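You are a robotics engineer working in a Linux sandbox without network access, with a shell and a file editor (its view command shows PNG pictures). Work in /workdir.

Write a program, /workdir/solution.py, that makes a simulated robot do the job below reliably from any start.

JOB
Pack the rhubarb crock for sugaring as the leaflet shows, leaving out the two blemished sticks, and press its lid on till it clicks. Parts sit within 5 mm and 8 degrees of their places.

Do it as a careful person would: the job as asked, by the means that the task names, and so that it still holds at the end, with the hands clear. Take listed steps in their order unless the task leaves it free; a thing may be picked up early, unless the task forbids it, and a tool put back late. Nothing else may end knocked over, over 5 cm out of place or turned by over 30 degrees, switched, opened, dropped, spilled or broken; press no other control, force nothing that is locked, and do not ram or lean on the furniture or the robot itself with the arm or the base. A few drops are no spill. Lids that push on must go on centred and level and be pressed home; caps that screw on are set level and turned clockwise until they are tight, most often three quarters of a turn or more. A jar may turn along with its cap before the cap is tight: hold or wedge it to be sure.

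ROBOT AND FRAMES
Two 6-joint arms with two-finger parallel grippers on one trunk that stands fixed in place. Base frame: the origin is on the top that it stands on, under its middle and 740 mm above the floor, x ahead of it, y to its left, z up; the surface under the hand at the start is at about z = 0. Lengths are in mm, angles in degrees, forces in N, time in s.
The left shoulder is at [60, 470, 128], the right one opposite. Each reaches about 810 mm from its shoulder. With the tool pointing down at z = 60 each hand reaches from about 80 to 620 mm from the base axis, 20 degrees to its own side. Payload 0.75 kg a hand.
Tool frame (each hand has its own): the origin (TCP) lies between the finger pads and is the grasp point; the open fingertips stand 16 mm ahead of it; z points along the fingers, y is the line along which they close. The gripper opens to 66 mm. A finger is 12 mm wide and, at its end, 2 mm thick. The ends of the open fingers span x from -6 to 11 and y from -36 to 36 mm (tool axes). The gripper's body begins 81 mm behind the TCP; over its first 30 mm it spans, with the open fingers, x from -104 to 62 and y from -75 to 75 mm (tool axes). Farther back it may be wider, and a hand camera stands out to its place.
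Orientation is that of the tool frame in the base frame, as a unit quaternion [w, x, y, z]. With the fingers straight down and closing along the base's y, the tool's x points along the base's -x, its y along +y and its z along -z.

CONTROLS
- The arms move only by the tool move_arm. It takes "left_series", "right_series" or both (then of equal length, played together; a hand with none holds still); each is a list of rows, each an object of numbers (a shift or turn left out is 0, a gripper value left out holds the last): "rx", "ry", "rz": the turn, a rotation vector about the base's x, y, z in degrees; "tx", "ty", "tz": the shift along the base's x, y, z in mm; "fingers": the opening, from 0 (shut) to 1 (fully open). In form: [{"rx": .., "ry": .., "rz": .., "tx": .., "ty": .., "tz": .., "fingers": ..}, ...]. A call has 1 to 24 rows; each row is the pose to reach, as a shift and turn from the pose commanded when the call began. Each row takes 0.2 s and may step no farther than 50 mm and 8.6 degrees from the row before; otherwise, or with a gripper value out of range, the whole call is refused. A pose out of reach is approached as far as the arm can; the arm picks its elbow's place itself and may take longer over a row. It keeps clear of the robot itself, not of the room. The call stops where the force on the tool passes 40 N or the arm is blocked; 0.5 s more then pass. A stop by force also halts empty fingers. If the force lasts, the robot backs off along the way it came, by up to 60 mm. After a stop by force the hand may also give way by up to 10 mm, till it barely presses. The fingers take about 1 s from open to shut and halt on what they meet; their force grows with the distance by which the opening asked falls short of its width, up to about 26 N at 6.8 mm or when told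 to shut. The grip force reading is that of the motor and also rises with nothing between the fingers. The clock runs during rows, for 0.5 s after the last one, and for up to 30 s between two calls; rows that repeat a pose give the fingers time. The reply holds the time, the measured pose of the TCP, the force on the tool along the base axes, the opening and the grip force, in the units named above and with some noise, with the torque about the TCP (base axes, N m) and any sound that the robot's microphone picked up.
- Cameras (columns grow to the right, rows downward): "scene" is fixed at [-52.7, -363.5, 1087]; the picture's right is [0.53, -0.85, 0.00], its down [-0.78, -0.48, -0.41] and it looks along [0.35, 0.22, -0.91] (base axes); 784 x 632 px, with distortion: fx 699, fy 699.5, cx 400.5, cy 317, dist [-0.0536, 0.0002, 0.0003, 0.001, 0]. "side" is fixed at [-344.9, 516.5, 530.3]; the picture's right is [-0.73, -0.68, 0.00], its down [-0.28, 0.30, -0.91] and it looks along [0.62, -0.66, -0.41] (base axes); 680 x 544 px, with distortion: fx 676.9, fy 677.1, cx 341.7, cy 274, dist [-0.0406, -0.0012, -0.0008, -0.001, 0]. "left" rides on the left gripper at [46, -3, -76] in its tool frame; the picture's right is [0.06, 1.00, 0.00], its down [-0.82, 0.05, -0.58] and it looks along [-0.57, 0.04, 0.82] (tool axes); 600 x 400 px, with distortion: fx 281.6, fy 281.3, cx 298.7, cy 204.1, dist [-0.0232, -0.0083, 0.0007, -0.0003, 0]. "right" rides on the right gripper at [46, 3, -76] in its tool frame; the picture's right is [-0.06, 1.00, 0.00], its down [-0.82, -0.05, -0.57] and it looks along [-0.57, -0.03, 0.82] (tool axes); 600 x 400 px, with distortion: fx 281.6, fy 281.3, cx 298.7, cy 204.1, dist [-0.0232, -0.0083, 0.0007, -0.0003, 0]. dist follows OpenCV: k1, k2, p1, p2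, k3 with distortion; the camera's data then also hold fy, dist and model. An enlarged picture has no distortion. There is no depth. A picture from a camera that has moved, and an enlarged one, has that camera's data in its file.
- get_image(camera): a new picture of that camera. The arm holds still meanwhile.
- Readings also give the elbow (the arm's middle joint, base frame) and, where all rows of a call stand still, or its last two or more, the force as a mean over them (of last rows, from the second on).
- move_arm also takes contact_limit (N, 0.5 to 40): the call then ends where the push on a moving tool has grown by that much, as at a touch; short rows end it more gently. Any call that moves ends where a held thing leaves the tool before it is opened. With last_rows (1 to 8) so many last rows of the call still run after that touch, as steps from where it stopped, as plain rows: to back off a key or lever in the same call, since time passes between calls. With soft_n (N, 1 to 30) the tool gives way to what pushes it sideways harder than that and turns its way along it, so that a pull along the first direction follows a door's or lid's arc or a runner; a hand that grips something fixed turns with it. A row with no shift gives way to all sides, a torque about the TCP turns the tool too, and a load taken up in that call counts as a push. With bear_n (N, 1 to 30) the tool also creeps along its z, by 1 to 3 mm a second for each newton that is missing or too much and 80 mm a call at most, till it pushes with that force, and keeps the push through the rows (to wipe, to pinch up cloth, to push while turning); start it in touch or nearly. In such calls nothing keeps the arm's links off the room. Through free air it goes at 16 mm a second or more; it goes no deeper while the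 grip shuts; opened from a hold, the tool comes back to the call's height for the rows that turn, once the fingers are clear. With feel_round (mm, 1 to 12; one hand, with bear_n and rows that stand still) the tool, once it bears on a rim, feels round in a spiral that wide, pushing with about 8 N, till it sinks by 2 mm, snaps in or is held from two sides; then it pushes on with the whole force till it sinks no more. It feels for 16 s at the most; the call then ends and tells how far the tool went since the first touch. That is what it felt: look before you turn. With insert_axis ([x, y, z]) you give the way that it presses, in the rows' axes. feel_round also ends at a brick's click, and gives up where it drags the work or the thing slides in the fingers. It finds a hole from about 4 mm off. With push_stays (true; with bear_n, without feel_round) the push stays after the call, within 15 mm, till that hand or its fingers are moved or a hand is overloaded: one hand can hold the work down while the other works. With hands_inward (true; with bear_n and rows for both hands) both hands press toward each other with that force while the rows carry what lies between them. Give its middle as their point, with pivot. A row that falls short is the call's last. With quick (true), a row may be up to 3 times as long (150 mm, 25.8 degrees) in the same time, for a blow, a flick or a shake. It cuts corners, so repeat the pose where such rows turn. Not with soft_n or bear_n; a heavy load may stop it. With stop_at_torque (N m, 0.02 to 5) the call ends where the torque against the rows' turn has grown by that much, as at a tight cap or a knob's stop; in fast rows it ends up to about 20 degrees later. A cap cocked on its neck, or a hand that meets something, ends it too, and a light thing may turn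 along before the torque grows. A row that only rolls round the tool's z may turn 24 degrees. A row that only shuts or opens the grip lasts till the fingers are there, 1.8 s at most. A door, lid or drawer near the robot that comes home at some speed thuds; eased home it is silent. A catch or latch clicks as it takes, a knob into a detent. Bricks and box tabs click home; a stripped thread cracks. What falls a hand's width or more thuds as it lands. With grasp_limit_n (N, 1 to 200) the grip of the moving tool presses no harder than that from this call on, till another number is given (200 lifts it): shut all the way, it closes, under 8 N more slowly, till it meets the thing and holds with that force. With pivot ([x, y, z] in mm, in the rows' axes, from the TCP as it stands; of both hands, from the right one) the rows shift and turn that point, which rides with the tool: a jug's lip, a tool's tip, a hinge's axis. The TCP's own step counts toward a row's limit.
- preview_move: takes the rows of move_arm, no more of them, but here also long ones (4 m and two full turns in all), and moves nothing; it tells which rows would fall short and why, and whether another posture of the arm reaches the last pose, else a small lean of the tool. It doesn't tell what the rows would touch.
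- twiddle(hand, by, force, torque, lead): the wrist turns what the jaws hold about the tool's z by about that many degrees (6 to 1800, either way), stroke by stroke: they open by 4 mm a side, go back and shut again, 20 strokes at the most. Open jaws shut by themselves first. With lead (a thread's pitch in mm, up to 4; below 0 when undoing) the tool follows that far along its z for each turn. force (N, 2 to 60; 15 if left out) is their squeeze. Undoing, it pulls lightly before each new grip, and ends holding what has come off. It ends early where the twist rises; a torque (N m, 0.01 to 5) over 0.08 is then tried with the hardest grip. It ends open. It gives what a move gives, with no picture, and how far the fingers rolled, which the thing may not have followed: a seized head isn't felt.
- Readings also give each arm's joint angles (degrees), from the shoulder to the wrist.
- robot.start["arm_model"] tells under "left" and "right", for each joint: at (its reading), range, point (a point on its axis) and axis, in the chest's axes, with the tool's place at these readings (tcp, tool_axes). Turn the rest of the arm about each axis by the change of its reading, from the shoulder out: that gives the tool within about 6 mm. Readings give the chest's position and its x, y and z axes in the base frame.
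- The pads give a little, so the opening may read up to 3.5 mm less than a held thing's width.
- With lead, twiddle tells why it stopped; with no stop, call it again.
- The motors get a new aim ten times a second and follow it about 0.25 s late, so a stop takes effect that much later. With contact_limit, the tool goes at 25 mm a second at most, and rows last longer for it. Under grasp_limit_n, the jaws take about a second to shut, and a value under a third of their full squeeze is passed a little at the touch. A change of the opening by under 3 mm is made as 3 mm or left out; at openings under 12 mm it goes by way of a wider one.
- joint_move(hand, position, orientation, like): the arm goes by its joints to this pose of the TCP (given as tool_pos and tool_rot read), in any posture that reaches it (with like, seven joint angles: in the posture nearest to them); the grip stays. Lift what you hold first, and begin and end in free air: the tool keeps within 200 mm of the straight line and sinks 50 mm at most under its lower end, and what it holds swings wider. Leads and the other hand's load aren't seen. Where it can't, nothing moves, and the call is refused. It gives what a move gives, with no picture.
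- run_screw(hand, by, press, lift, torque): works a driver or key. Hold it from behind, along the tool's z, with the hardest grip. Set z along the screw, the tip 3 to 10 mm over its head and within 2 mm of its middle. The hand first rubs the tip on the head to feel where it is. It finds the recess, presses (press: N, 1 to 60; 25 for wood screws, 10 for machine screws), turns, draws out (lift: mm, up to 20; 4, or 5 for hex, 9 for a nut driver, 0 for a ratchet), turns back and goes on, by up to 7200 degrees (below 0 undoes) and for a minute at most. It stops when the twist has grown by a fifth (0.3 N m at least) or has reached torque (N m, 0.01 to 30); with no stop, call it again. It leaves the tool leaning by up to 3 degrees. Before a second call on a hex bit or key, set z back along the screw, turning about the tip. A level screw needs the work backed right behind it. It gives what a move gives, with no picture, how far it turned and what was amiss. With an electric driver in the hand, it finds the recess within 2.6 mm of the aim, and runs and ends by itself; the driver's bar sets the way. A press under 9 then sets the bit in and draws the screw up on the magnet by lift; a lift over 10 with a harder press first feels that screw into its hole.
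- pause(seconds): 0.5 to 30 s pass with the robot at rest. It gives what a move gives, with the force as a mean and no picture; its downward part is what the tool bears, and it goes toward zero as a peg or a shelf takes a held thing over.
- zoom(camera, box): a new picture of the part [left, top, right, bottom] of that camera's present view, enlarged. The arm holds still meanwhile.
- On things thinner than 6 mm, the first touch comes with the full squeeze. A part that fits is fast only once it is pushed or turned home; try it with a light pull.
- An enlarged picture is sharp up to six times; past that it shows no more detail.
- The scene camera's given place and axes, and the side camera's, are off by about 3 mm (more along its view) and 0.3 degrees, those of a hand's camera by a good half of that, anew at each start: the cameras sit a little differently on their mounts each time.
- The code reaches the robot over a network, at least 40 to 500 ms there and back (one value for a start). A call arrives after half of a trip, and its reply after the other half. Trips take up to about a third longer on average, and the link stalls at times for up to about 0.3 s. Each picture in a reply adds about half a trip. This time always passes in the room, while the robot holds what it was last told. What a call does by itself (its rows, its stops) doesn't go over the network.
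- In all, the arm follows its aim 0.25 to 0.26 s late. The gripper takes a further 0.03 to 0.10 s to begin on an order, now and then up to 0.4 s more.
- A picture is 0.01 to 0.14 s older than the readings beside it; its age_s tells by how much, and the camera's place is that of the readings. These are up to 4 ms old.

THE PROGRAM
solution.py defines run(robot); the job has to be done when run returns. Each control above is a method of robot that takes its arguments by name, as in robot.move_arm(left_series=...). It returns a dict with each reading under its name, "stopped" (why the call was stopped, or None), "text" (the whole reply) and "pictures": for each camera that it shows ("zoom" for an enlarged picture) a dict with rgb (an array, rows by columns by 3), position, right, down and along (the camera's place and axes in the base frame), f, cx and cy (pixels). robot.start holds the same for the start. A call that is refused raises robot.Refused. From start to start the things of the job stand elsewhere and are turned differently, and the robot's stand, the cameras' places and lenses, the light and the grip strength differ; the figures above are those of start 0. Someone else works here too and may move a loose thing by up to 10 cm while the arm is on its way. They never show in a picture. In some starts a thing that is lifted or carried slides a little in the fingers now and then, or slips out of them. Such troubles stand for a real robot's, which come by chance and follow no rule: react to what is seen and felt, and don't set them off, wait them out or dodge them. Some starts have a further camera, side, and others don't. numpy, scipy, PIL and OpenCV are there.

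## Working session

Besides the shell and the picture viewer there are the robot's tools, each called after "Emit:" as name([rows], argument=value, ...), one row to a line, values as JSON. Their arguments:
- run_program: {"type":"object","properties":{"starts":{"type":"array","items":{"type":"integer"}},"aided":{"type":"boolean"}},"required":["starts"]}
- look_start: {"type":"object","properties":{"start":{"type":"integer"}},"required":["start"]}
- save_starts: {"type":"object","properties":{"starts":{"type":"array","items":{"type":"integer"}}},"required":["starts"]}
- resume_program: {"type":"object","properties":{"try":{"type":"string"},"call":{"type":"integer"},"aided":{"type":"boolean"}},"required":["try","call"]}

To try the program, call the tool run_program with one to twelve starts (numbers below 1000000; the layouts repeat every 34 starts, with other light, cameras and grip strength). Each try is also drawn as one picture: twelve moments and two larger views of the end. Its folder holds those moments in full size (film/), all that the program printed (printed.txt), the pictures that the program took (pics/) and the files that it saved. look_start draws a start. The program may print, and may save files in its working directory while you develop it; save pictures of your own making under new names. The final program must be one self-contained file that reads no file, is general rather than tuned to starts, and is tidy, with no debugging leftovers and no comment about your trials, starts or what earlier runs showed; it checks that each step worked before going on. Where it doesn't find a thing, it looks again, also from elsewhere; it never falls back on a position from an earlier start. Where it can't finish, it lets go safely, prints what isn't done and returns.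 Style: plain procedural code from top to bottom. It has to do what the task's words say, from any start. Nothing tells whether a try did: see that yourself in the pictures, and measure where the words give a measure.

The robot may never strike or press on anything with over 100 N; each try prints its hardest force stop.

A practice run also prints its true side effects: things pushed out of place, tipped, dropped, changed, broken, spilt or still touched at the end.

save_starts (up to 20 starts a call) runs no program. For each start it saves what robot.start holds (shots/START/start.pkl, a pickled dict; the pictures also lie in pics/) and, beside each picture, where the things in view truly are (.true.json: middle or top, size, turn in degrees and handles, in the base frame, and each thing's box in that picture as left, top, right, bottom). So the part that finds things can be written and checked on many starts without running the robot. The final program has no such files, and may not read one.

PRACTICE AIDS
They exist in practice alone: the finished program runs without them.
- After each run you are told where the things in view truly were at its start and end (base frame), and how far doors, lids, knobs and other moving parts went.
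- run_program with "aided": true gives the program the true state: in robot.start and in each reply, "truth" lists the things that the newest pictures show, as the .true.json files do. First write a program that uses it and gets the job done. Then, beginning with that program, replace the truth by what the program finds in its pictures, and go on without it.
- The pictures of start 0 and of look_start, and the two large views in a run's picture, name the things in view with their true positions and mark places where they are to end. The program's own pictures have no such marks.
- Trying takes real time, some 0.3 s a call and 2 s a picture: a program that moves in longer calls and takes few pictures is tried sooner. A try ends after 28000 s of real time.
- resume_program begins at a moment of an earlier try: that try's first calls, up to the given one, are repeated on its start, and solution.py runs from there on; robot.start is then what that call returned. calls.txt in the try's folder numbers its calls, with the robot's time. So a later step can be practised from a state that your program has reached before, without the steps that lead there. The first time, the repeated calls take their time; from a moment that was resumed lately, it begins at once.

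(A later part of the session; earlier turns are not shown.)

View /workdir/tmp/a.png

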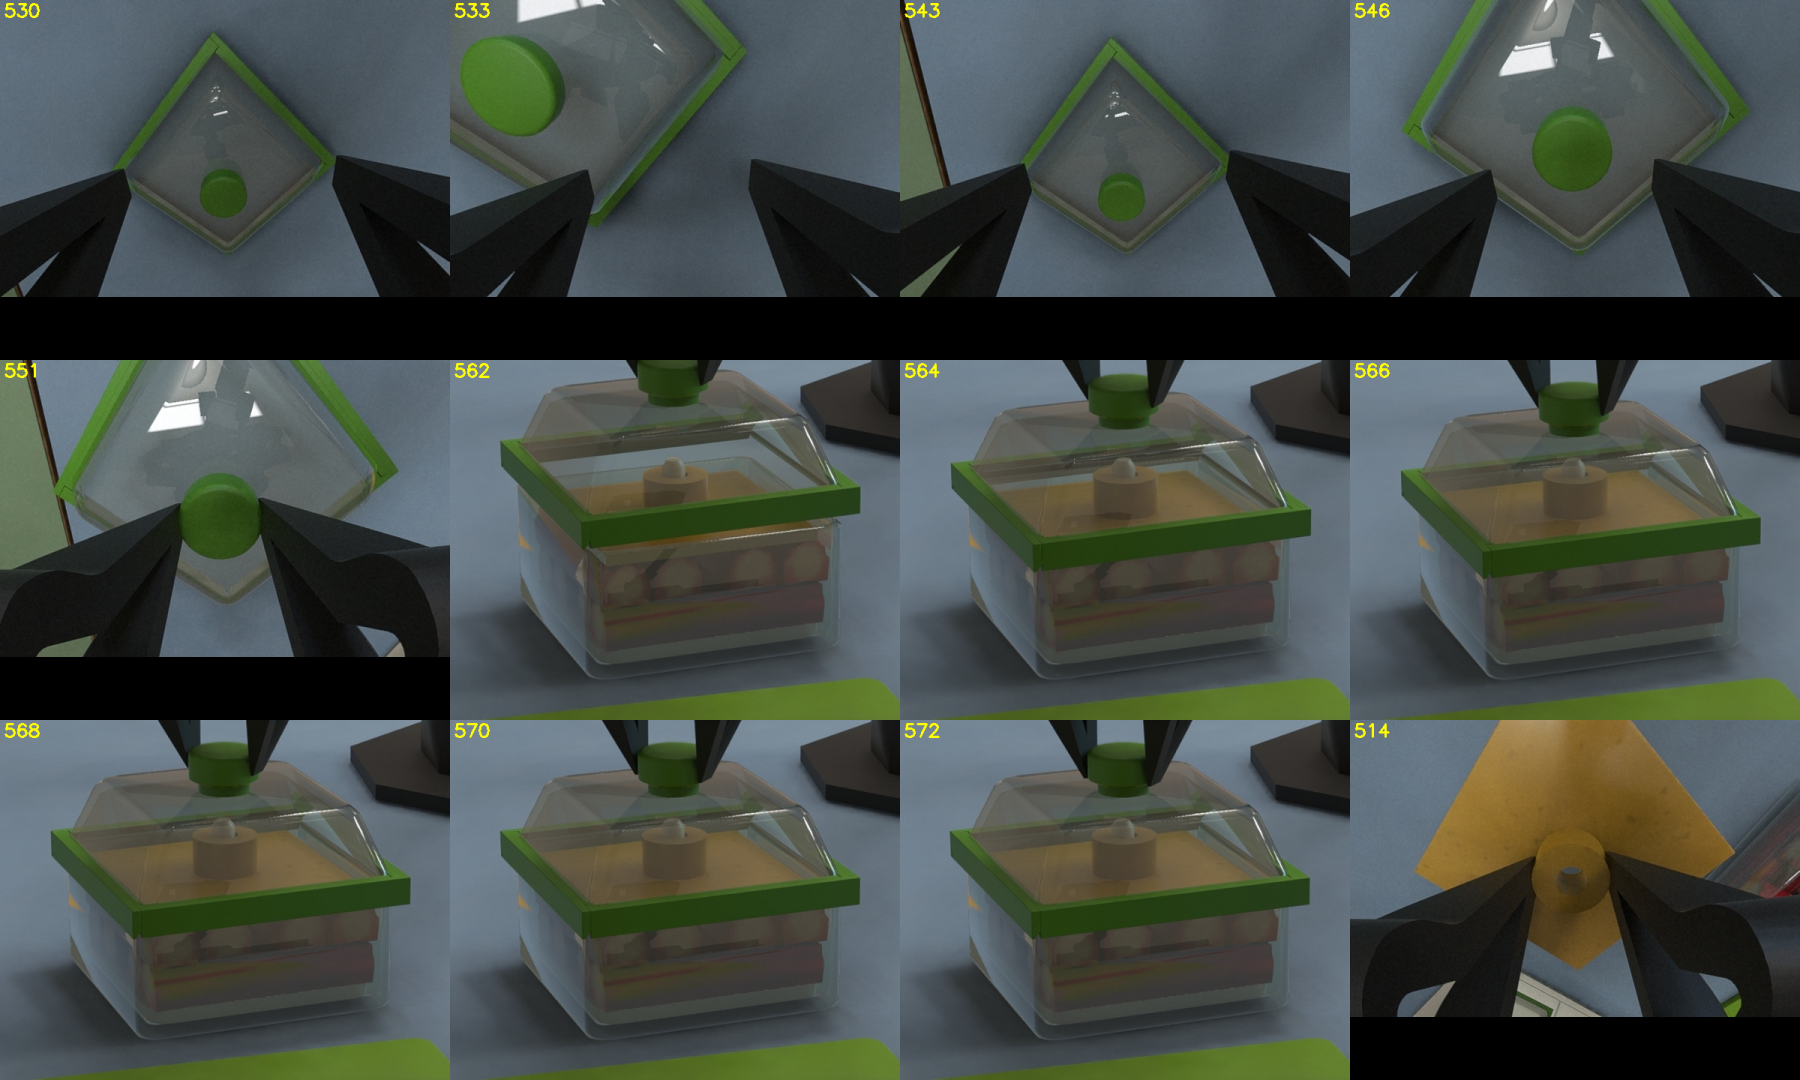

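```bash
cd /workdir; ls; ls src tmp runs; wc -l src/*; nproc; free -g; cat src/10_head.py src/20_geom.py src/30_arm.py
```

```text
__pycache__
mk.sh
pics
runs
shots
solution.py
src
start0
tmp
runs:
003_start2
004_start2
005_start38
005_start4
006_start2
007_start2
008_start2
009_start2
010_start2

src:
10_head.py
20_geom.py
30_arm.py
40_motion.py
50_pics.py
55_body.py
60_plan.py
80_steps.py

tmp:
a.png
aid.py
b.png
base0.py
cal.py
cal2.py
cal3.py
col.py
dev.py
ed.py
exp1.py
lag.py
lg.py
m0.png
m12.png
m18.png
m24.png
m30.png
m36.png
m6.png
mm.py
mont.py
off.py
plan.py
ptest.py
sh.py
t1.py
t2.py
t3.py
tab.py
tips.py
   38 src/10_head.py
   73 src/20_geom.py
   87 src/30_arm.py
  103 src/40_motion.py
  278 src/50_pics.py
  110 src/55_body.py
  125 src/60_plan.py
  285 src/80_steps.py
 1099 total
2
               total        used        free      shared  buff/cache   available
Mem:               3           0           3           0           0           3
Swap:              0           0           0
"""Packs the rhubarb crock: drain grid, two crossed layers of four sound sticks, weight, lid.

Lengths are in mm and angles in degrees. Poses are 4 x 4 matrices in the base frame. The
pose of a part lies at the middle of its underside, that of a stick at its very middle.
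The arms' readings are off by several mm and degrees, so each arm's errors are first fitted
to pictures from its hand camera.
"""
from functools import lru_cache
from itertools import product
from types import SimpleNamespace

import cv2
import numpy as np
from scipy.optimize import least_squares
from scipy.spatial.transform import Rotation

# Parts.
CROCK_WIDTH, CROCK_HEIGHT, CROCK_WALL, CROCK_FLOOR = 113.0, 56.0, 3.5, 4.0
GRID_WIDTH, GRID_THICK, GRID_PITCH, STEM_TOP, STEM_RADIUS = 99.0, 6.0, 13.0, 70.0, 5.0
STICK_LENGTH, STICK_WIDTH, STICK_HEIGHT = 97.0, 21.0, 18.0
WEIGHT_WIDTH, WEIGHT_THICK, HUB_TOP, HUB_RADIUS = 94.0, 4.0, 21.0, 14.0
LID_WIDTH, LID_SKIRT, KNOB_TOP, KNOB_RADIUS = 121.0, 12.0, 58.0, 15.0
BOARD_LENGTH, BOARD_WIDTH, BOARD_THICK = 290.0, 250.0, 8.0

# Robot.
FULL_OPENING, TIP = 66.0, 16.0
DOWN = np.diag([-1.0, 1.0, -1.0, 1.0])
JOINT_LOW = np.array([-170.0, -98.0, 14.0, -100.0, 8.0, -167.0])
JOINT_HIGH = np.array([170.0, 66.0, 168.0, 100.0, 121.0, 167.0])

# What is known of the robot and the bench; run() fills it in.
W = SimpleNamespace()


class Trouble(Exception):
    """A step that did not work."""


# ---------------------------------------------------------------- geometry

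def frame(rot=None, pos=(0, 0, 0)):
    pose = np.eye(4)
    if rot is not None:
        pose[:3, :3] = rot
    pose[:3, 3] = pos
    return pose


def shift(x=0.0, y=0.0, z=0.0):
    return frame(None, (x, y, z))


def turn(x=0.0, y=0.0, z=0.0):
    """The turn by a rotation vector."""
    return frame(cv2.Rodrigues(np.radians(np.array([x, y, z], float)))[0])


def upright(x, y, z, yaw):
    return shift(x, y, z) @ turn(z=yaw)


def inverse(pose):
    return frame(pose[:3, :3].T, -pose[:3, :3].T @ pose[:3, 3])


def carry(pose, points):
    return np.asarray(points, float) @ pose[:3, :3].T + pose[:3, 3]


def nudged(pose, step):
    """The pose, shifted by step[:3] and turned on the spot by step[3:], in base axes."""
    return frame(turn(*step[3:])[:3, :3] @ pose[:3, :3], pose[:3, 3] + step[:3])


def gap(start, end):
    """The step that nudges start to end."""
    rot = Rotation.from_matrix(end[:3, :3] @ start[:3, :3].T).as_rotvec(degrees=True)
    return np.r_[end[:3, 3] - start[:3, 3], rot]


def yaw_of(pose):
    return np.degrees(np.arctan2(pose[1, 0], pose[0, 0]))


def tilt_of(pose):
    return np.degrees(np.arccos(min(1.0, abs(pose[2, 2]))))


def wrap(angle, period=360.0):
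    return (angle + period / 2) % period - period / 2


def apart(a, b):
    """The level distance between two poses."""
    return np.linalg.norm(a[:2, 3] - b[:2, 3])


def outline(length, width, radius, z, steps=5):
    """The corners of a level, rounded rectangle, anticlockwise."""
    points = []
    for k, (sx, sy) in enumerate(((1, 1), (-1, 1), (-1, -1), (1, -1))):
        for a in np.radians(90 * k + np.linspace(0, 90, steps)):
            points.append((sx * (length / 2 - radius) + radius * np.cos(a),
                           sy * (width / 2 - radius) + radius * np.sin(a), z))
    return np.array(points)


def slab(length, width, radius, low, high):
    return np.vstack([outline(length, width, radius, low), outline(length, width, radius, high)])


# ---------------------------------------------------------------- arm model

# How far the true arm may differ from its model: six joint zeros, the sag of three joints
# (degrees per N m), the shoulder's place and tilt, two link lengths, the hand's place on
# the wrist, and the camera's place and turn on the hand.
ERROR_SPREAD = np.r_[1.0, 1.0, 1.0, 2.0, 2.0, 4.0, 0.1, 0.15, 0.4, 4.0, 4.0, 3.0, 0.3, 0.3,
                     1.5, 1.5, 1.5, 1.5, 2.5, 1.2, 1.2, 1.2, 0.15, 0.15, 0.15]
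NO_ERROR = np.zeros(len(ERROR_SPREAD))


def new_arm(name):
    start = W.robot.start
    model = start['arm_model'][name]
    shoulder, elbow, wrist = (np.array(model['point'][k]) for k in (1, 3, 5))
    side = np.sign(model['axis'][0][2])
    upper = elbow - shoulder
    outward = np.radians(side * model['at'][0])
    lean = np.degrees(np.arctan2(upper[:2] @ (np.cos(outward), np.sin(outward)), upper[2]))
    arm = SimpleNamespace(
        name=name, shoulder=shoulder + start['chest position'], bend=lean - model['at'][1],
        upper=np.linalg.norm(upper), fore=np.linalg.norm(wrist - elbow),
        hand=np.linalg.norm(np.array(model['tcp']) - wrist),
        error=NO_ERROR.copy(), lag=np.zeros(6), sightings=[], load=None)
    arm.mount = inverse(read_pose(arm)) @ camera_pose(start['pictures'][name])
    return arm


def read_pose(arm):
    w, x, y, z = W.reply[arm.name + '_tool_rot']
    return frame(Rotation.from_quat([x, y, z, w]).as_matrix(), W.reply[arm.name + '_tool_pos'])


def tool_at(arm, joints, error=NO_ERROR):
    """Forward kinematics, with the arm's errors if they are given."""
    levers = np.sin(np.radians([joints[1] + arm.bend, joints[1] + joints[2],
                                joints[1] + joints[2] + joints[4]]))
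    q = joints + error[:6]
    q[[1, 2, 4]] += error[6:9] * (np.array([[5.4, 3.2, 0.7], [0, 3.2, 0.7], [0, 0, 0.7]]) @ levers)
    return (shift(*(arm.shoulder + error[9:12])) @ turn(*error[12:14]) @ turn(z=q[0])
            @ turn(y=q[1] + arm.bend) @ shift(z=arm.upper + error[14])
            @ turn(y=q[2] - arm.bend) @ shift(z=arm.fore + error[15])
            @ turn(z=q[3]) @ turn(y=q[4]) @ turn(z=q[5])
            @ shift(error[16], error[17], arm.hand + error[18]))


def joints_for(arm, pose):
    """Inverse kinematics, elbow up; out of reach the elbow comes out straight."""
    x, y, z = pose[:3, 3] - arm.hand * pose[:3, 2] - arm.shoulder
    out = np.hypot(x, y)
    cosine = (out ** 2 + z ** 2 - arm.upper ** 2 - arm.fore ** 2) / (2 * arm.upper * arm.fore)
    fold = np.arccos(np.clip(cosine, -1, 1))
    rise = np.arctan2(out, z) - np.arctan2(arm.fore * np.sin(fold), arm.upper + arm.fore * np.cos(fold))
    waist, rise, fold = np.degrees([np.arctan2(y, x), rise, fold])
    r = (turn(z=waist) @ turn(y=rise + fold)).T @ pose
    wrist = np.degrees([np.arctan2(r[1, 2], r[0, 2]), np.arccos(np.clip(r[2, 2], -1, 1)),
                        np.arctan2(r[2, 1], -r[2, 0])])
    return np.r_[waist, rise - arm.bend, fold + arm.bend, wrist]


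def true_of(arm, reading):
    return tool_at(arm, joints_for(arm, reading), arm.error)


def tool_pose(arm):
    return true_of(arm, read_pose(arm))


def reading_for(arm, pose):
    """What the arm reads when its tool truly is at the pose."""
    reading = pose
    for _ in range(3):
        joints = joints_for(arm, reading)
        reading = pose @ inverse(tool_at(arm, joints, arm.error)) @ tool_at(arm, joints)
    return reading


def joint_room(arm, pose):
    """Degrees left to the nearest joint limit; below zero the pose is out of reach."""
    joints = joints_for(arm, pose) - arm.error[:6]
    low = JOINT_LOW + [0, 0, arm.bend, 0, 0, 0]
    return min((joints - low).min(), (JOINT_HIGH - joints).min())


def camera_mount(arm, error):
    return nudged(arm.mount, error[19:25])
```

```bash
cd /workdir; cat src/40_motion.py src/50_pics.py
```

```text
# ---------------------------------------------------------------- motion

# Friction lets each joint lag its aim by up to this many degrees.
JOINT_PLAY = np.array([0.15, 0.8, 0.38, 0.15, 0.18, 0.12])
ROW_KEYS = ('tx', 'ty', 'tz', 'rx', 'ry', 'rz')


def lean_of(pose):
    """The level rotation vector that takes a tool pointing down to the pose's direction."""
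    axis = np.cross([0, 0, -1], pose[:3, 2])
    size = np.linalg.norm(axis)
    return axis * np.degrees(np.arctan2(size, -pose[2, 2])) / max(size, 1e-9)


def polar(arm, pose):
    """Bearing, radius and height round the shoulder, the lean, and the roll from the bearing."""
    x, y = pose[:2, 3] - arm.shoulder[:2]
    bearing, lean = np.degrees(np.arctan2(y, x)), lean_of(pose)
    roll = wrap(yaw_of(turn(*-lean) @ pose @ DOWN) - bearing)
    return np.r_[bearing, np.hypot(x, y), pose[2, 3], lean[:2], roll]


def from_polar(arm, p):
    place = arm.shoulder[:2] + p[1] * np.array([np.cos(np.radians(p[0])), np.sin(np.radians(p[0]))])
    return shift(*place, p[2]) @ turn(p[3], p[4]) @ turn(z=p[0] + p[5]) @ DOWN


def line(start, end, stride=20.0):
    """Poses along a straight line."""
    step = gap(start, end)
    count = int(max(1, np.ceil(np.linalg.norm(step[:3]) / stride), np.ceil(np.linalg.norm(step[3:]) / 5)))
    return [nudged(start, step * (k + 1) / count) for k in range(count)]


def arc(arm, start, end):
    """Poses round the shoulder, easing in and out; the wrist never rolls through its stop."""
    a, b = polar(arm, start), polar(arm, end)
    shift_mm = np.linalg.norm([np.radians(b[0] - a[0]) * max(a[1], b[1]), b[1] - a[1], b[2] - a[2]])
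    turn_deg = np.linalg.norm([b[3] - a[3], b[4] - a[4], b[0] + b[5] - a[0] - a[5]])
    count = int(max(2, np.ceil(shift_mm / 36) + 2, np.ceil(turn_deg / 7.2) + 2))
    speed = np.minimum(np.minimum(np.arange(count), np.arange(count)[::-1]) + 1, 3)
    return [from_polar(arm, a + (b - a) * s) for s in np.cumsum(speed) / speed.sum()]


def send(arm, rows, **options):
    W.reply = W.robot.move_arm(**{arm.name + '_series': rows}, **options)
    return W.reply['stopped']


def follow(arm, poses, opening=None, **options):
    """Moves the tool through true poses, taking up the joints' play. Returns why it stopped."""
    for first in range(0, len(poses), 24):
        start = read_pose(arm)
        joints = joints_for(arm, start)
        ahead, rows = np.zeros(6), []
        for pose in poses[first:first + 24]:
            before, joints = joints, joints_for(arm, reading_for(arm, pose))
            way = np.sign(joints - before)
            wanted = way * np.maximum(0.75 * JOINT_PLAY - way * arm.lag, 0)
            ahead = np.where(np.abs(joints - before) > 0.04, wanted, ahead)
            row = dict(zip(ROW_KEYS, map(float, gap(start, tool_at(arm, joints + ahead)))))
            if opening is not None:
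                row['fingers'] = opening / FULL_OPENING
            rows.append(row)
        stopped = send(arm, rows, **options)
        missed = joints + ahead - joints_for(arm, read_pose(arm))
        arm.lag = np.zeros(6) if stopped else np.clip(arm.lag + missed, -JOINT_PLAY, JOINT_PLAY)
        if stopped:
            return stopped
    return None


def settle(arm, goal, within=0.7, tries=8):
    """Corrects the tool's pose until it is at the goal, each time with as few joints as will do."""
    weights = 1 / (within * np.array([1, 1, 2, 1.2, 1.2, 1.8]))
    for attempt in range(tries + 1):
        joints, here = joints_for(arm, read_pose(arm)), tool_pose(arm)
        miss = gap(here, goal) * weights
        if np.linalg.norm(miss) < 1:
            return True
        slopes = np.array([gap(here, tool_at(arm, joints + step, arm.error)) * weights for step in np.eye(6)]).T
        steps = [np.linalg.lstsq(slopes * used, miss, rcond=1e-3)[0] for used in product((0, 1), repeat=6)]
        step = min(steps, key=lambda step: ((slopes @ step - miss) ** 2).sum() + JOINT_PLAY @ (np.abs(step) > 1e-6))
        if attempt == tries or follow(arm, line(here, tool_at(arm, joints + step, arm.error))):
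            return False


def slide(arm, goal, stride=20.0, opening=None, **options):
    return follow(arm, line(tool_pose(arm), goal, stride), opening, **options)


def width(arm):
    return W.reply[arm.name + '_width']


def set_fingers(arm, opening, **options):
    """Works the fingers, with the joints' aim taken back so that the arm does not creep."""
    here = read_pose(arm)
    back = gap(here, tool_at(arm, joints_for(arm, here) - arm.lag))
    arm.lag = np.zeros(6)
    send(arm, [dict(zip(ROW_KEYS, map(float, back)), fingers=opening / FULL_OPENING)], **options)


# ---------------------------------------------------------------- pictures

def camera_pose(picture):
    axes = np.c_[picture['right'], picture['down'], picture['along']]
    return frame(Rotation.from_matrix(axes).as_matrix(), picture['position'])


def cast_of(picture):
    """A camera's colour cast, judged by the bench top: the bluest thing that it sees."""
    logs = np.log(cv2.blur(np.ascontiguousarray(picture['rgb']), (7, 7)).reshape(-1, 3) + 5.0)
    logs = logs[logs[:, 1] > 4.3]
    top = logs[logs[:, 2] - logs[:, 0] > np.percentile(logs[:, 2] - logs[:, 0], 85)]
    return np.median(top - top[:, 1:2], 0) - (-0.12, 0, 0.08)


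def view_of(picture, name, arm=None):
    """An undistorted picture with its camera's true pose and its colour measures."""
    lens = np.array([[picture['f'], 0, picture['cx']],
                     [0, picture.get('fy', picture['f']), picture['cy']], [0, 0, 1]])
    rgb = np.ascontiguousarray(picture['rgb'])
    if picture.get('dist') is not None:
        rgb = cv2.undistort(rgb, lens, np.array(picture['dist'], float))
    view = SimpleNamespace(rgb=rgb.astype(np.float32), lens=lens, pose=camera_pose(picture), arm=arm,
                           clear=np.ones(rgb.shape[:2], np.uint8))
    soft = np.log(cv2.GaussianBlur(view.rgb, (0, 0), 0.8) + 5) - W.casts[name].astype(np.float32)
    view.red, view.blue, view.light = soft[..., 0] - soft[..., 1], soft[..., 2] - soft[..., 1], soft[..., 1]
    if arm:
        view.joints = joints_for(arm, view.pose @ inverse(arm.mount))
        place_camera(view)
        for side in (-1, 1):
            hide(view, carry(view.tool, finger_corners(side, width(arm) - 2)))
    return view


def place_camera(view):
    view.tool = tool_at(view.arm, view.joints, view.arm.error)
    view.pose = view.tool @ camera_mount(view.arm, view.arm.error)


def project(view, points, camera=None):
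    seen = carry(inverse(view.pose if camera is None else camera), points) @ view.lens.T
    return seen[..., :2] / np.maximum(seen[..., 2:], 1.0)


def ground(view, pixels, z):
    """Where the pixels' rays meet the level z."""
    pixels = np.atleast_2d(pixels)
    rays = np.c_[pixels, np.ones(len(pixels))] @ np.linalg.inv(view.lens).T @ view.pose[:3, :3].T
    return view.pose[:3, 3] + rays * (z - view.pose[2, 3]) / rays[:, 2:]


def silhouette(view, points):
    mask = np.zeros_like(view.clear)
    hull = cv2.convexHull(np.clip(project(view, points), -2e4, 2e4).astype(np.int32))
    return cv2.fillConvexPoly(mask, hull, 1)


def hide(view, points):
    """Marks the part of the picture that a convex thing covers."""
    view.clear[silhouette(view, points) > 0] = 0


def look(source, points=None):
    """A picture from an arm's or a fixed camera, enlarged on the points if they are given."""
    arm = None if isinstance(source, str) else source
    name = arm.name if arm else source
    if points is None:
        return view_of(W.robot.get_image(camera=name)['pictures'][name], name, arm)
    first = W.robot.start['pictures'][name]
    pose = tool_pose(arm) @ camera_mount(arm, arm.error) if arm else camera_pose(first)
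    seen = carry(inverse(pose), points)
    seen = seen[:, :2] / np.maximum(seen[:, 2:], 1.0)
    seen *= 1 + first.get('dist', [0])[0] * np.minimum((seen ** 2).sum(1, keepdims=True), 2)
    pixels = seen * first['f'] + (first['cx'], first['cy'])
    size = np.array(first['rgb'].shape[1::-1])
    low, high = np.clip(pixels.min(0), 0, size), np.clip(pixels.max(0), 0, size)
    span = size * np.clip(((high - low) / size).max(), 1 / 6, 0.98)
    corner = np.clip((low + high - span) / 2, 0, size - span)
    box = [int(v) for v in np.r_[corner, corner + span]]
    return view_of(W.robot.zoom(camera=name, box=box)['pictures']['zoom'], name, arm)


def sample(image, pixels):
    pixels = np.asarray(pixels, np.float32)
    return cv2.remap(image, pixels[..., 0], pixels[..., 1], cv2.INTER_LINEAR)


def colour(view, kind):
    """The pixels that have the colour of a kind of part."""
    red, blue = view.red, view.blue
    if kind == 'stick':
        mask = red > 0.12
    elif kind == 'weight':
        mask = (red - blue > 0.35) & (red > 0.0) & (red < 0.45)
    elif kind == 'grid':
        mask = (red - blue > -0.02) & (red < 0.3) & (blue > -0.35) & (view.light > 4.3)
    else:
        mask = (blue < -0.35) & (red < -0.08)
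    return cv2.GaussianBlur(mask.astype(np.float32), (0, 0), 0.7)


# ---------------------------------------------------------------- fitting shapes to pictures

HALF_SECTION = np.array([(9.8, -9), (10.5, -3), (10.5, 0.6), (8.4, 3.3), (8.2, 6.1), (7, 7), (5.2, 6.7), (2.8, 8.1)])
STICK_SECTION = np.vstack([HALF_SECTION, (0, 9), HALF_SECTION[::-1] * (-1, 1), (-5, -9), (0, -8.3), (5, -9)])
HOLES = np.array([(i * GRID_PITCH, j * GRID_PITCH, GRID_THICK)
                  for i in range(-3, 4) for j in range(-3, 4) if i or j])
PLATES = {'grid': (GRID_WIDTH, GRID_WIDTH, 9.0, GRID_THICK),
          'weight': (WEIGHT_WIDTH, WEIGHT_WIDTH, 1.0, WEIGHT_THICK),
          'lid': (LID_WIDTH, LID_WIDTH, 1.0, LID_SKIRT),
          'board': (BOARD_LENGTH, BOARD_WIDTH, 12.0, BOARD_THICK)}
LEVEL = np.array([50.0, 50.0, 0, 0, 0, 30.0])


def plate_edges(kind, eye):
    """Points on a plate's silhouette as seen from the eye, and the edges' directions there."""
    length, breadth, radius, height = PLATES[kind]
    points, ways = [], []
    for k in range(4):
        side = turn(z=90 * k)
        out, half = ((length, breadth) if k % 2 == 0 else (breadth, length))
        z = 0.0 if eye @ side[:3, 0] > out / 2 else height
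        along = np.linspace(-1, 1, 24) * (half / 2 - radius - 3)
        points.append(carry(side, np.c_[np.full(24, out / 2), along, np.full(24, z)]))
        ways.append(np.tile(side[:3, 1], (24, 1)))
    return np.vstack(points), np.vstack(ways)


def stick_edges(eye):
    """The same for a stick, which lies along its x axis."""
    sight = STICK_SECTION - eye[1:]
    bearing = np.arctan2(sight @ (eye[2], -eye[1]), sight @ -eye[1:])
    first, last, count = bearing.argmin(), bearing.argmax(), len(STICK_SECTION)
    along = np.linspace(-1, 1, 20) * (STICK_LENGTH / 2 - 3)
    points = [(x, *STICK_SECTION[k]) for k in (first, last) for x in along]
    ways = [(way, 0, 0) for way in (1, -1) for _ in along]
    for end in (-1, 1):
        hidden = eye[0] * end < STICK_LENGTH / 2
        start, stop = (last, first) if hidden else (first, last)
        for k in range(start, start + (stop - start) % count):
            a, b = STICK_SECTION[k % count], STICK_SECTION[(k + 1) % count]
            if abs(bearing[k % count] - bearing[(k + 1) % count]) * np.linalg.norm(eye[1:]) > 0.7:
                points += [(end * STICK_LENGTH / 2, *(a + s * (b - a))) for s in (0.3, 0.7)]
                ways += [(0, *((a - b) / np.linalg.norm(a - b) * end * (1 if hidden else -1)))] * 2
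    return np.array(points), np.array(ways)


def edge_normals(view, pose, points, ways):
    """The points' pixels, the outward normals there, and the pixels to a millimetre."""
    world = carry(pose, points)
    pixels = project(view, world)
    along = project(view, carry(pose, points + ways)) - pixels
    along /= np.linalg.norm(along, axis=1, keepdims=True) + 1e-9
    depth = (world - view.pose[:3, 3]) @ view.pose[:3, 2]
    return pixels, np.c_[-along[:, 1], along[:, 0]], view.lens[0, 0] / np.maximum(depth, 1.0)


def trace_edges(view, kind, pose, reach, mask=None):
    """Finds the mask's border, or without a mask the step in colour, within reach mm of the
    part's expected silhouette."""
    eye = carry(inverse(pose), view.pose[:3, 3])
    points, ways = stick_edges(eye) if kind == 'stick' else plate_edges(kind, eye)
    pixels, normals, scale = edge_normals(view, pose, points, ways)
    span = np.maximum(reach * scale, 3)
    rays = pixels[:, None] + (np.linspace(-1, 1, 61) * span[:, None])[..., None] * normals[:, None]
    clear = sample(view.clear.astype(np.float32), rays) > 0.99
    if mask is None:
        colours = sample(view.rgb, rays)
        outer = colours[:, -10:].mean(1, keepdims=True)
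        step = colours[:, :10].mean(1, keepdims=True) - outer
        size = (step ** 2).sum(2)
        at = np.clip(((colours - outer) * step).sum(2) / (size + 1e-6), 0, 1).sum(1) - 0.5
        found = clear.all(1) & (size[:, 0] > 12 ** 2)
    else:
        inside = sample(mask, rays)
        leaves = (inside[:, :-1] >= 0.5) & (inside[:, 1:] < 0.5) & clear[:, :-1] & clear[:, 1:]
        at = np.where(leaves, np.abs(np.arange(60) - 29.5), np.inf).argmin(1) + 0.5
        found = leaves.any(1)
    met = pixels + ((at / 30 - 1) * span)[:, None] * normals
    return SimpleNamespace(view=view, points=points[found], pixels=met[found], normals=normals[found],
                           scale=scale[found], expected=max(clear[:, 30].sum(), 0.4 * len(points)))


def find_holes(view, pose):
    """Matches the grid's holes to the dark dots in the picture."""
    pixels, _, scale = edge_normals(view, pose, HOLES, np.tile([1.0, 0, 0], (len(HOLES), 1)))
    size = 2 * int(3.5 * scale.max()) + 3
    around = cv2.morphologyEx(view.light, cv2.MORPH_CLOSE, np.ones((size, size), np.uint8))
    _, _, boxes, middles = cv2.connectedComponentsWithStats((around - view.light > 0.3).astype(np.uint8))
    area = boxes[:, 4] / np.median(scale) ** 2
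    middles = middles[(area > 3) & (area < 22) & (boxes[:, 4] > 0.55 * boxes[:, 2] * boxes[:, 3])]
    middles = np.vstack([middles, [-1e3, -1e3]])
    distance = np.linalg.norm(pixels[:, None] - middles, axis=2)
    found = (distance.min(1) < 4 * scale) & (sample(view.clear, pixels[None])[0] > 0)
    return SimpleNamespace(view=view, points=np.repeat(HOLES[found], 2, 0),
                           pixels=np.repeat(middles[distance.argmin(1)][found], 2, 0),
                           normals=np.tile(np.eye(2), (found.sum(), 1)),
                           scale=np.repeat(scale[found], 2), expected=2 * len(HOLES))


def misfit(sighting, pose, camera=None):
    """How far, in mm, each matched point lies from where the pose puts it."""
    pixels = project(sighting.view, carry(pose, sighting.points), camera)
    return ((pixels - sighting.pixels) * sighting.normals).sum(1) / sighting.scale


def solve_pose(sightings, guess, freedom, noise):
    """The best pose near the guess; freedom is the spread of its six shifts and turns."""
    def moved(x):
        return guess @ nudged(np.eye(4), x * freedom)

    def residuals(x):
        return np.concatenate([misfit(s, moved(x)) / noise for s in sightings] + [x])

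    return moved(least_squares(residuals, np.zeros(6), loss='soft_l1', max_nfev=30).x)


def agreement(sightings, pose, tolerance):
    """The share of the expected outline that is seen where the pose puts it."""
    return (sum((1 / (1 + (misfit(s, pose) / np.maximum(tolerance, 1 / s.scale)) ** 2)).sum() for s in sightings)
            / sum(s.expected for s in sightings))


def fit_part(views, kind, guess, freedom=LEVEL, reach=8.0):
    """Refines a part's pose from its outline. The answer holds the pose, the share of the
    outline that agrees with it, and the matched points."""
    masks = [colour(view, kind) for view in views]
    fit = SimpleNamespace(pose=guess, share=0.0, sightings=[])
    for gate in (reach, reach, reach / 2, 2.5):
        fit.sightings = [trace_edges(view, kind, fit.pose, gate, mask) for view, mask in zip(views, masks)]
        if min(len(s.points) for s in fit.sightings) < 12:
            return fit
        fit.pose = solve_pose(fit.sightings, guess, freedom, max(gate / 8, 0.4))
    fit.share = agreement(fit.sightings, fit.pose, 1.0)
    for _ in range(2):
        fine = [find_holes(view, fit.pose) if kind == 'grid' else trace_edges(view, kind, fit.pose, 1.3) for view in views]
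        if min(len(s.points) for s in fine) >= 24:
            fit.sightings, fit.pose = fine, solve_pose(fine, guess, freedom, 0.25)
    return fit


def fit_stick(views, guess, freedom, reach):
    """The same for a stick, which may lie on any side. Its roll is told apart from its pose."""
    fits = [fit_part(views, 'stick', guess @ turn(x=roll), freedom, reach) for roll in (0, 180, 60, -60, 120, -120)]
    fit = max(fits, key=lambda fit: fit.share and fit.share + agreement(fit.sightings, fit.pose, 0.3))
    up = fit.pose[:3, :3].T @ guess[:3, 2]
    fit.roll = np.degrees(np.arctan2(up[1], up[2]))
    fit.pose = fit.pose @ turn(x=-fit.roll)
    return fit


def calibrate(arm):
    """Fits the arm's errors, and the places of the parts that it saw, to all its sightings."""
    marks = list({id(s.mark): s.mark for s in arm.sightings}.values())
    count = len(ERROR_SPREAD)
    spread = np.concatenate([ERROR_SPREAD] + [mark.freedom for mark in marks])

    def poses(x):
        steps = (x * spread)[count:].reshape(-1, 6)
        return {id(mark): nudged(mark.guess, step) for mark, step in zip(marks, steps)}

    def residuals(x):
        error, placed, out = x[:count] * ERROR_SPREAD, poses(x), [x]
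        mount = camera_mount(arm, error)
        for s in arm.sightings:
            miss = misfit(s, placed[id(s.mark)], tool_at(arm, s.view.joints, error) @ mount)
            out.append(miss / np.sqrt(1 + np.abs(miss) / s.noise) / s.noise * np.sqrt(12 / len(miss)))
        return np.concatenate(out)

    start = np.r_[arm.error / ERROR_SPREAD, np.zeros(6 * len(marks))]
    x = least_squares(residuals, start, method='lm', max_nfev=12 * len(start)).x
    arm.error = x[:count] * ERROR_SPREAD
    for mark in marks:
        mark.pose = poses(x)[id(mark)]
    for s in arm.sightings:
        place_camera(s.view)
```

```bash
cd /workdir; cat src/55_body.py src/60_plan.py
```

```text
# ---------------------------------------------------------------- room for the hand

FINGER_X = 2.3
# Up a finger from its tip: height, half width, and the inner and outer face's setback.
FINGER_PROFILE = np.array([(0, 6, 0, 2), (30, 18, 2, 15), (45, 24, 3.5, 21), (60, 31, 4.5, 25), (76, 34, 5, 27)])
# The rail, its bracket, the camera and the wrist as boxes in tool axes.
HAND_BOXES = [((-45, -78, -120), (45, 78, -80)), ((-110, -25, -140), (-40, 25, -80)),
              ((35, -15, -95), (64, 15, -65)), ((-45, -40, -230), (45, 40, -120))]
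# The tool in a grip's frame, which lies between the fingertips with z up and the camera behind.
HAND = shift(FINGER_X, 0, TIP) @ DOWN
# Things as prisms: length, width, corner radius and height.
STEM = (2 * STEM_RADIUS, 2 * STEM_RADIUS, STEM_RADIUS, CROCK_FLOOR + STEM_TOP)
PRISMS = {'crock': [(CROCK_WIDTH, CROCK_WIDTH, 9, CROCK_HEIGHT), STEM],
          'grid': [PLATES['grid'], STEM],
          'weight': [PLATES['weight'], (2 * HUB_RADIUS, 2 * HUB_RADIUS, HUB_RADIUS, HUB_TOP)],
          'lid': [PLATES['lid'], (112, 112, 10, 46), (2 * KNOB_RADIUS, 2 * KNOB_RADIUS, KNOB_RADIUS, KNOB_TOP)],
          'board': [PLATES['board']],
          'stick': [(STICK_LENGTH, STICK_WIDTH, 1, STICK_HEIGHT / 2)],
          'blemished': [(STICK_LENGTH, STICK_WIDTH, 1, STICK_HEIGHT / 2)],
          'leaflet': [(20, 430, 1, 310)],
          'mast foot': [(100, 100, 50, 92)], 'mast': [(44, 44, 22, 700)], 'arm foot': [(205, 205, 90, 30), (130, 130, 65, 190)]}


def finger_corners(side, opening):
    return np.array([(FINGER_X + end * half, side * (opening / 2 + back), TIP - height)
                     for height, half, *backs in FINGER_PROFILE for back in backs for end in (-1, 1)])


def box_points(low, high, spacing):
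    axes = [np.linspace(a, b, int((b - a) / spacing) + 2) for a, b in zip(low, high)]
    points = np.stack(np.meshgrid(*axes), -1).reshape(-1, 3)
    return points[((points == low) | (points == high)).any(1)]


@lru_cache
def hand_points(opening):
    """Points all over the hand, in tool axes."""
    points = [box_points(low, high, 22) for low, high in HAND_BOXES]
    for height in np.r_[0:20:4, 20:77:8]:
        half, *backs = (np.interp(height, FINGER_PROFILE[:, 0], FINGER_PROFILE[:, k]) for k in (1, 2, 3))
        points += [[(FINGER_X + across * half, side * (opening / 2 + back), TIP - height)]
                   for across in (-1, -0.5, 0, 0.5, 1) for back in backs for side in (-1, 1)]
    return np.vstack(points)


def part_points(kind):
    """Points all over a part's main body, in its own frame."""
    length, breadth, _, height = PRISMS[kind][0]
    return box_points((-length / 2, -breadth / 2, -height * (kind == 'stick')), (length / 2, breadth / 2, height), 12)


def distance_to(part, points):
    """Each point's distance from the part; below zero inside it."""
    def outside(excess):
        return np.linalg.norm(np.maximum(excess, 0), axis=1) + np.minimum(excess.max(1), 0)

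    local = carry(inverse(part.pose), points)
    return np.min([outside(np.c_[outside(np.abs(local[:, :2]) - (length / 2 - radius, breadth / 2 - radius)) - radius,
                                 local[:, 2] - height])
                   for length, breadth, radius, height in PRISMS[part.kind]], 0)


def clearance(points, *ignored):
    """The least distance from the points to the known things, up to 60 mm."""
    least = 60.0
    for part in W.parts:
        reach = max(np.hypot(*prism[:2]) / 2 + prism[3] for prism in PRISMS[part.kind]) + 60
        near = points[np.linalg.norm(points - part.pose[:3, 3], axis=1) < reach]
        if len(near) and not any(part is other for other in ignored):
            least = min(least, distance_to(part, near).min())
    return least


def room_at(arm, pose, opening=FULL_OPENING):
    """The clearance of the hand and its load; far below zero where the arm cannot get there."""
    if joint_room(arm, pose) < 0:
        return -100.0
    points = hand_points(round(opening))
    if arm.load:
        points = np.vstack([points, carry(arm.load.held, part_points(arm.load.kind))])
    points = carry(pose, points)
    return min(clearance(points, arm.load), points[:, 2].min())


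def new_part(kind, pose):
    part = SimpleNamespace(kind=kind, pose=pose, held=None, roll=0.0, misses=0)
    W.parts.append(part)
    return part


def parts_of(kind):
    return [part for part in W.parts if part.kind == kind]


def forget(part):
    W.parts = [other for other in W.parts if other is not part]


def resting(x, y, yaw):
    """The pose of a stick that lies at that place on the table, the board or the board's edge."""
    flat, along = upright(x, y, 0, yaw), np.linspace(-0.5, 0.5, 49) * STICK_LENGTH
    floor = np.zeros(len(along))
    for board in parts_of('board'):
        floor[distance_to(board, carry(flat, np.outer(along, (1, 0, 0)))) < 0] = BOARD_THICK
    slopes = np.linspace(-0.16, 0.16, 65)
    heights = (floor - slopes[:, None] * along).max(1)
    best = (heights + 0.1 * np.abs(slopes)).argmin()
    return shift(z=heights[best] + STICK_HEIGHT / 2) @ flat @ turn(y=-np.degrees(slopes[best]))


# ---------------------------------------------------------------- planning

TRAVEL_HEIGHT = 175.0
# A stick for the crock is held this far from its middle, where the hand fits between
# the stem and the wall, with the fingertips this far below its axis.
END_GRIP, GRIP_DEPTH = 31.7, 5.5
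# For each kind of part: the height of the fingertips on it, the width that they close on,
# and how far behind and above the grip the hand looks at it.
GRIPS = {'stick': (-GRIP_DEPTH, STICK_WIDTH, END_GRIP, 70), 'grid': (45, 2 * STEM_RADIUS, 35, 65),
         'weight': (7, 2 * HUB_RADIUS, 35, 85), 'lid': (46, 2 * KNOB_RADIUS, 50, 75)}


def drawn_in(arm, pose, radius=1e3):
    """The pose at travel height, as near to the shoulder as that needs."""
    p = polar(arm, pose)
    p[1:3] = min(p[1], radius), max(p[2], TRAVEL_HEIGHT)
    while p[1] > 300 and joint_room(arm, from_polar(arm, p)) < 8:
        p[1] -= 10
    return from_polar(arm, p)


def travel(arm, goal, opening=None):
    """Goes through free air to the goal by the shortest of a few routes that is clear."""
    start, span = tool_pose(arm), max(width(arm), opening or 0)
    wanted = min(30, room_at(arm, start, span), room_at(arm, goal, span)) - 3
    raised, inner = ([drawn_in(arm, pose, radius) for pose in (start, goal)] for radius in (1e3, 300))
    best = None
    for stops in ([], raised[:1], raised[1:], raised, [raised[0], inner[0], raised[1]],
                  [raised[0], inner[1], raised[1]], [raised[0], *inner, raised[1]]):
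        route = [pose for a, b in zip([start] + stops, stops + [goal]) for pose in arc(arm, a, b)]
        room = min(room_at(arm, pose, span) for pose in route)
        if best is None or room > best[0]:
            best = room, route
        if room >= wanted:
            break
    stopped = follow(arm, best[1], opening)
    if stopped or apart(tool_pose(arm), goal) > 15:
        raise Trouble(f'the {arm.name} arm was stopped on its way ({stopped})')


def park(arm, bearing=20.0):
    """Swings the arm outward, clear of the work."""
    goal = from_polar(arm, [bearing * np.sign(arm.shoulder[1]), 260, 300, 0, 0, 0])
    if apart(tool_pose(arm), goal) > 20:
        travel(arm, goal)


def viewpoint(arm, target, heading, height):
    """A pose that shows the target from that far above, leaning as reach demands; or None."""
    outward = polar(arm, shift(*target) @ DOWN)[0]
    for lean in (0, 8, -8, 16, -16, 24, 32, 40):
        pose = (upright(*target, outward) @ turn(y=-lean) @ turn(z=heading - outward)
                @ shift(46 - 0.33 * height, 0, height - 76) @ DOWN)
        if joint_room(arm, pose) > 6 and room_at(arm, pose) > 20:
            return pose
    return None


def look_pose(part, grip):
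    """Where the hand looks at a part before it goes down to the grip."""
    behind, above = GRIPS[part.kind][2:]
    return part.pose @ grip @ shift(-behind - grip[0, 3] * np.sign(grip[0, 0]), 0, above) @ HAND


def grip_choices(kind, for_crock):
    """Grips in the part's frame with their openings, each with a price, the cheapest first."""
    height, size = GRIPS[kind][:2]
    if kind != 'stick':
        choices = [(abs(wrap(yaw - 45, 90)) / 10 + abs(pitch) / 2, yaw, 0, pitch, 0, size + 20)
                   for yaw in range(0, 360, 15) for pitch in (0, -8, 8, -16, 16)]
    elif for_crock:
        choices = [((38 - opening) / 4, yaw, -END_GRIP, 0, 0, opening) for yaw in (0, 180) for opening in (38, 31)]
    else:
        choices = [(abs(along + 12) / 20 + abs(pitch) / 10 + abs(roll) / 4 + (38 - opening) / 4, yaw, along, pitch, roll, opening)
                   for yaw in (0, 180) for along in (-42, -32, -16, 0, 16, 32, 42) for opening in (38, 31, 27)
                   for pitch in (-32, -24, -16, -8, 0, 8, 16, 24, 32) for roll in (-21, -14, -7, 0, 7, 14, 21)]
    return [(price, turn(z=yaw) @ shift(along, 0, height + (abs(pitch) + abs(roll)) / 12 * (kind == 'stick'))
             @ turn(x=roll) @ turn(y=pitch), opening)
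            for price, yaw, along, pitch, roll, opening in sorted(choices)]


def best_grip(arm, part, for_crock=False):
    """The grip with the best balance of room, reach and uprightness, or None."""
    best = None
    for price, grip, opening in grip_choices(part.kind, for_crock):
        if best and price >= best.price:
            break
        pose, above = part.pose @ grip @ HAND, look_pose(part, grip)
        reach = min(joint_room(arm, pose), joint_room(arm, above))
        if reach < 3:
            continue
        points = carry(pose, hand_points(opening))
        room = min([clearance(points, part, *parts_of('board')), room_at(arm, above) - 8, points[:, 2].min() + 3]
                   + [distance_to(board, points).min() + 2.5 for board in parts_of('board')])
        price += 1.5 * max(0, 6 - room) + 0.15 * max(0, 20 - reach) + abs(polar(arm, pose)[5]) / 200
        if room > (3 if for_crock else -2) and (not best or price < best.price):
            best = SimpleNamespace(arm=arm, pose=grip, opening=opening, price=price, room=room)
    return best


def free_spot(arm, stick):
    """A level place where the arm can lay its stick and the right hand can take it for the crock."""
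    spots = []
    for x, y, yaw in product(range(110, 460, 15), range(-420, 130, 15), range(0, 360, 30)):
        flat = upright(x, y, 0, yaw)
        spots.append((np.hypot(x - 250, y + 20) + abs(polar(arm, flat @ DOWN)[5]) / 3, flat))
    sole, others = part_points('stick'), parts_of('board') + [stick]
    for margin in (16, 8):
        for _, flat in sorted(spots, key=lambda spot: spot[0]):
            points = carry(flat, sole)
            edge = np.concatenate([distance_to(board, points * (1, 1, 0) - (0, 0, 20)) for board in parts_of('board')] + [[]])
            if not ((edge < -3).all() or (edge > 6).all()) or clearance(points, *others) < margin:
                continue
            spot = SimpleNamespace(kind='stick', pose=resting(*flat[:2, 3], yaw_of(flat)))
            tool = spot.pose @ inverse(stick.held)
            if min(joint_room(arm, tool), joint_room(arm, shift(z=60) @ tool)) < 8:
                continue
            if clearance(carry(tool, hand_points(38)), *others) < margin / 2:
                continue
            grip = best_grip(W.right, spot, for_crock=True)
            if grip and grip.price < 48 / margin:
                return spot.pose
    raise Trouble('there is no free place to lay a stick')
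```

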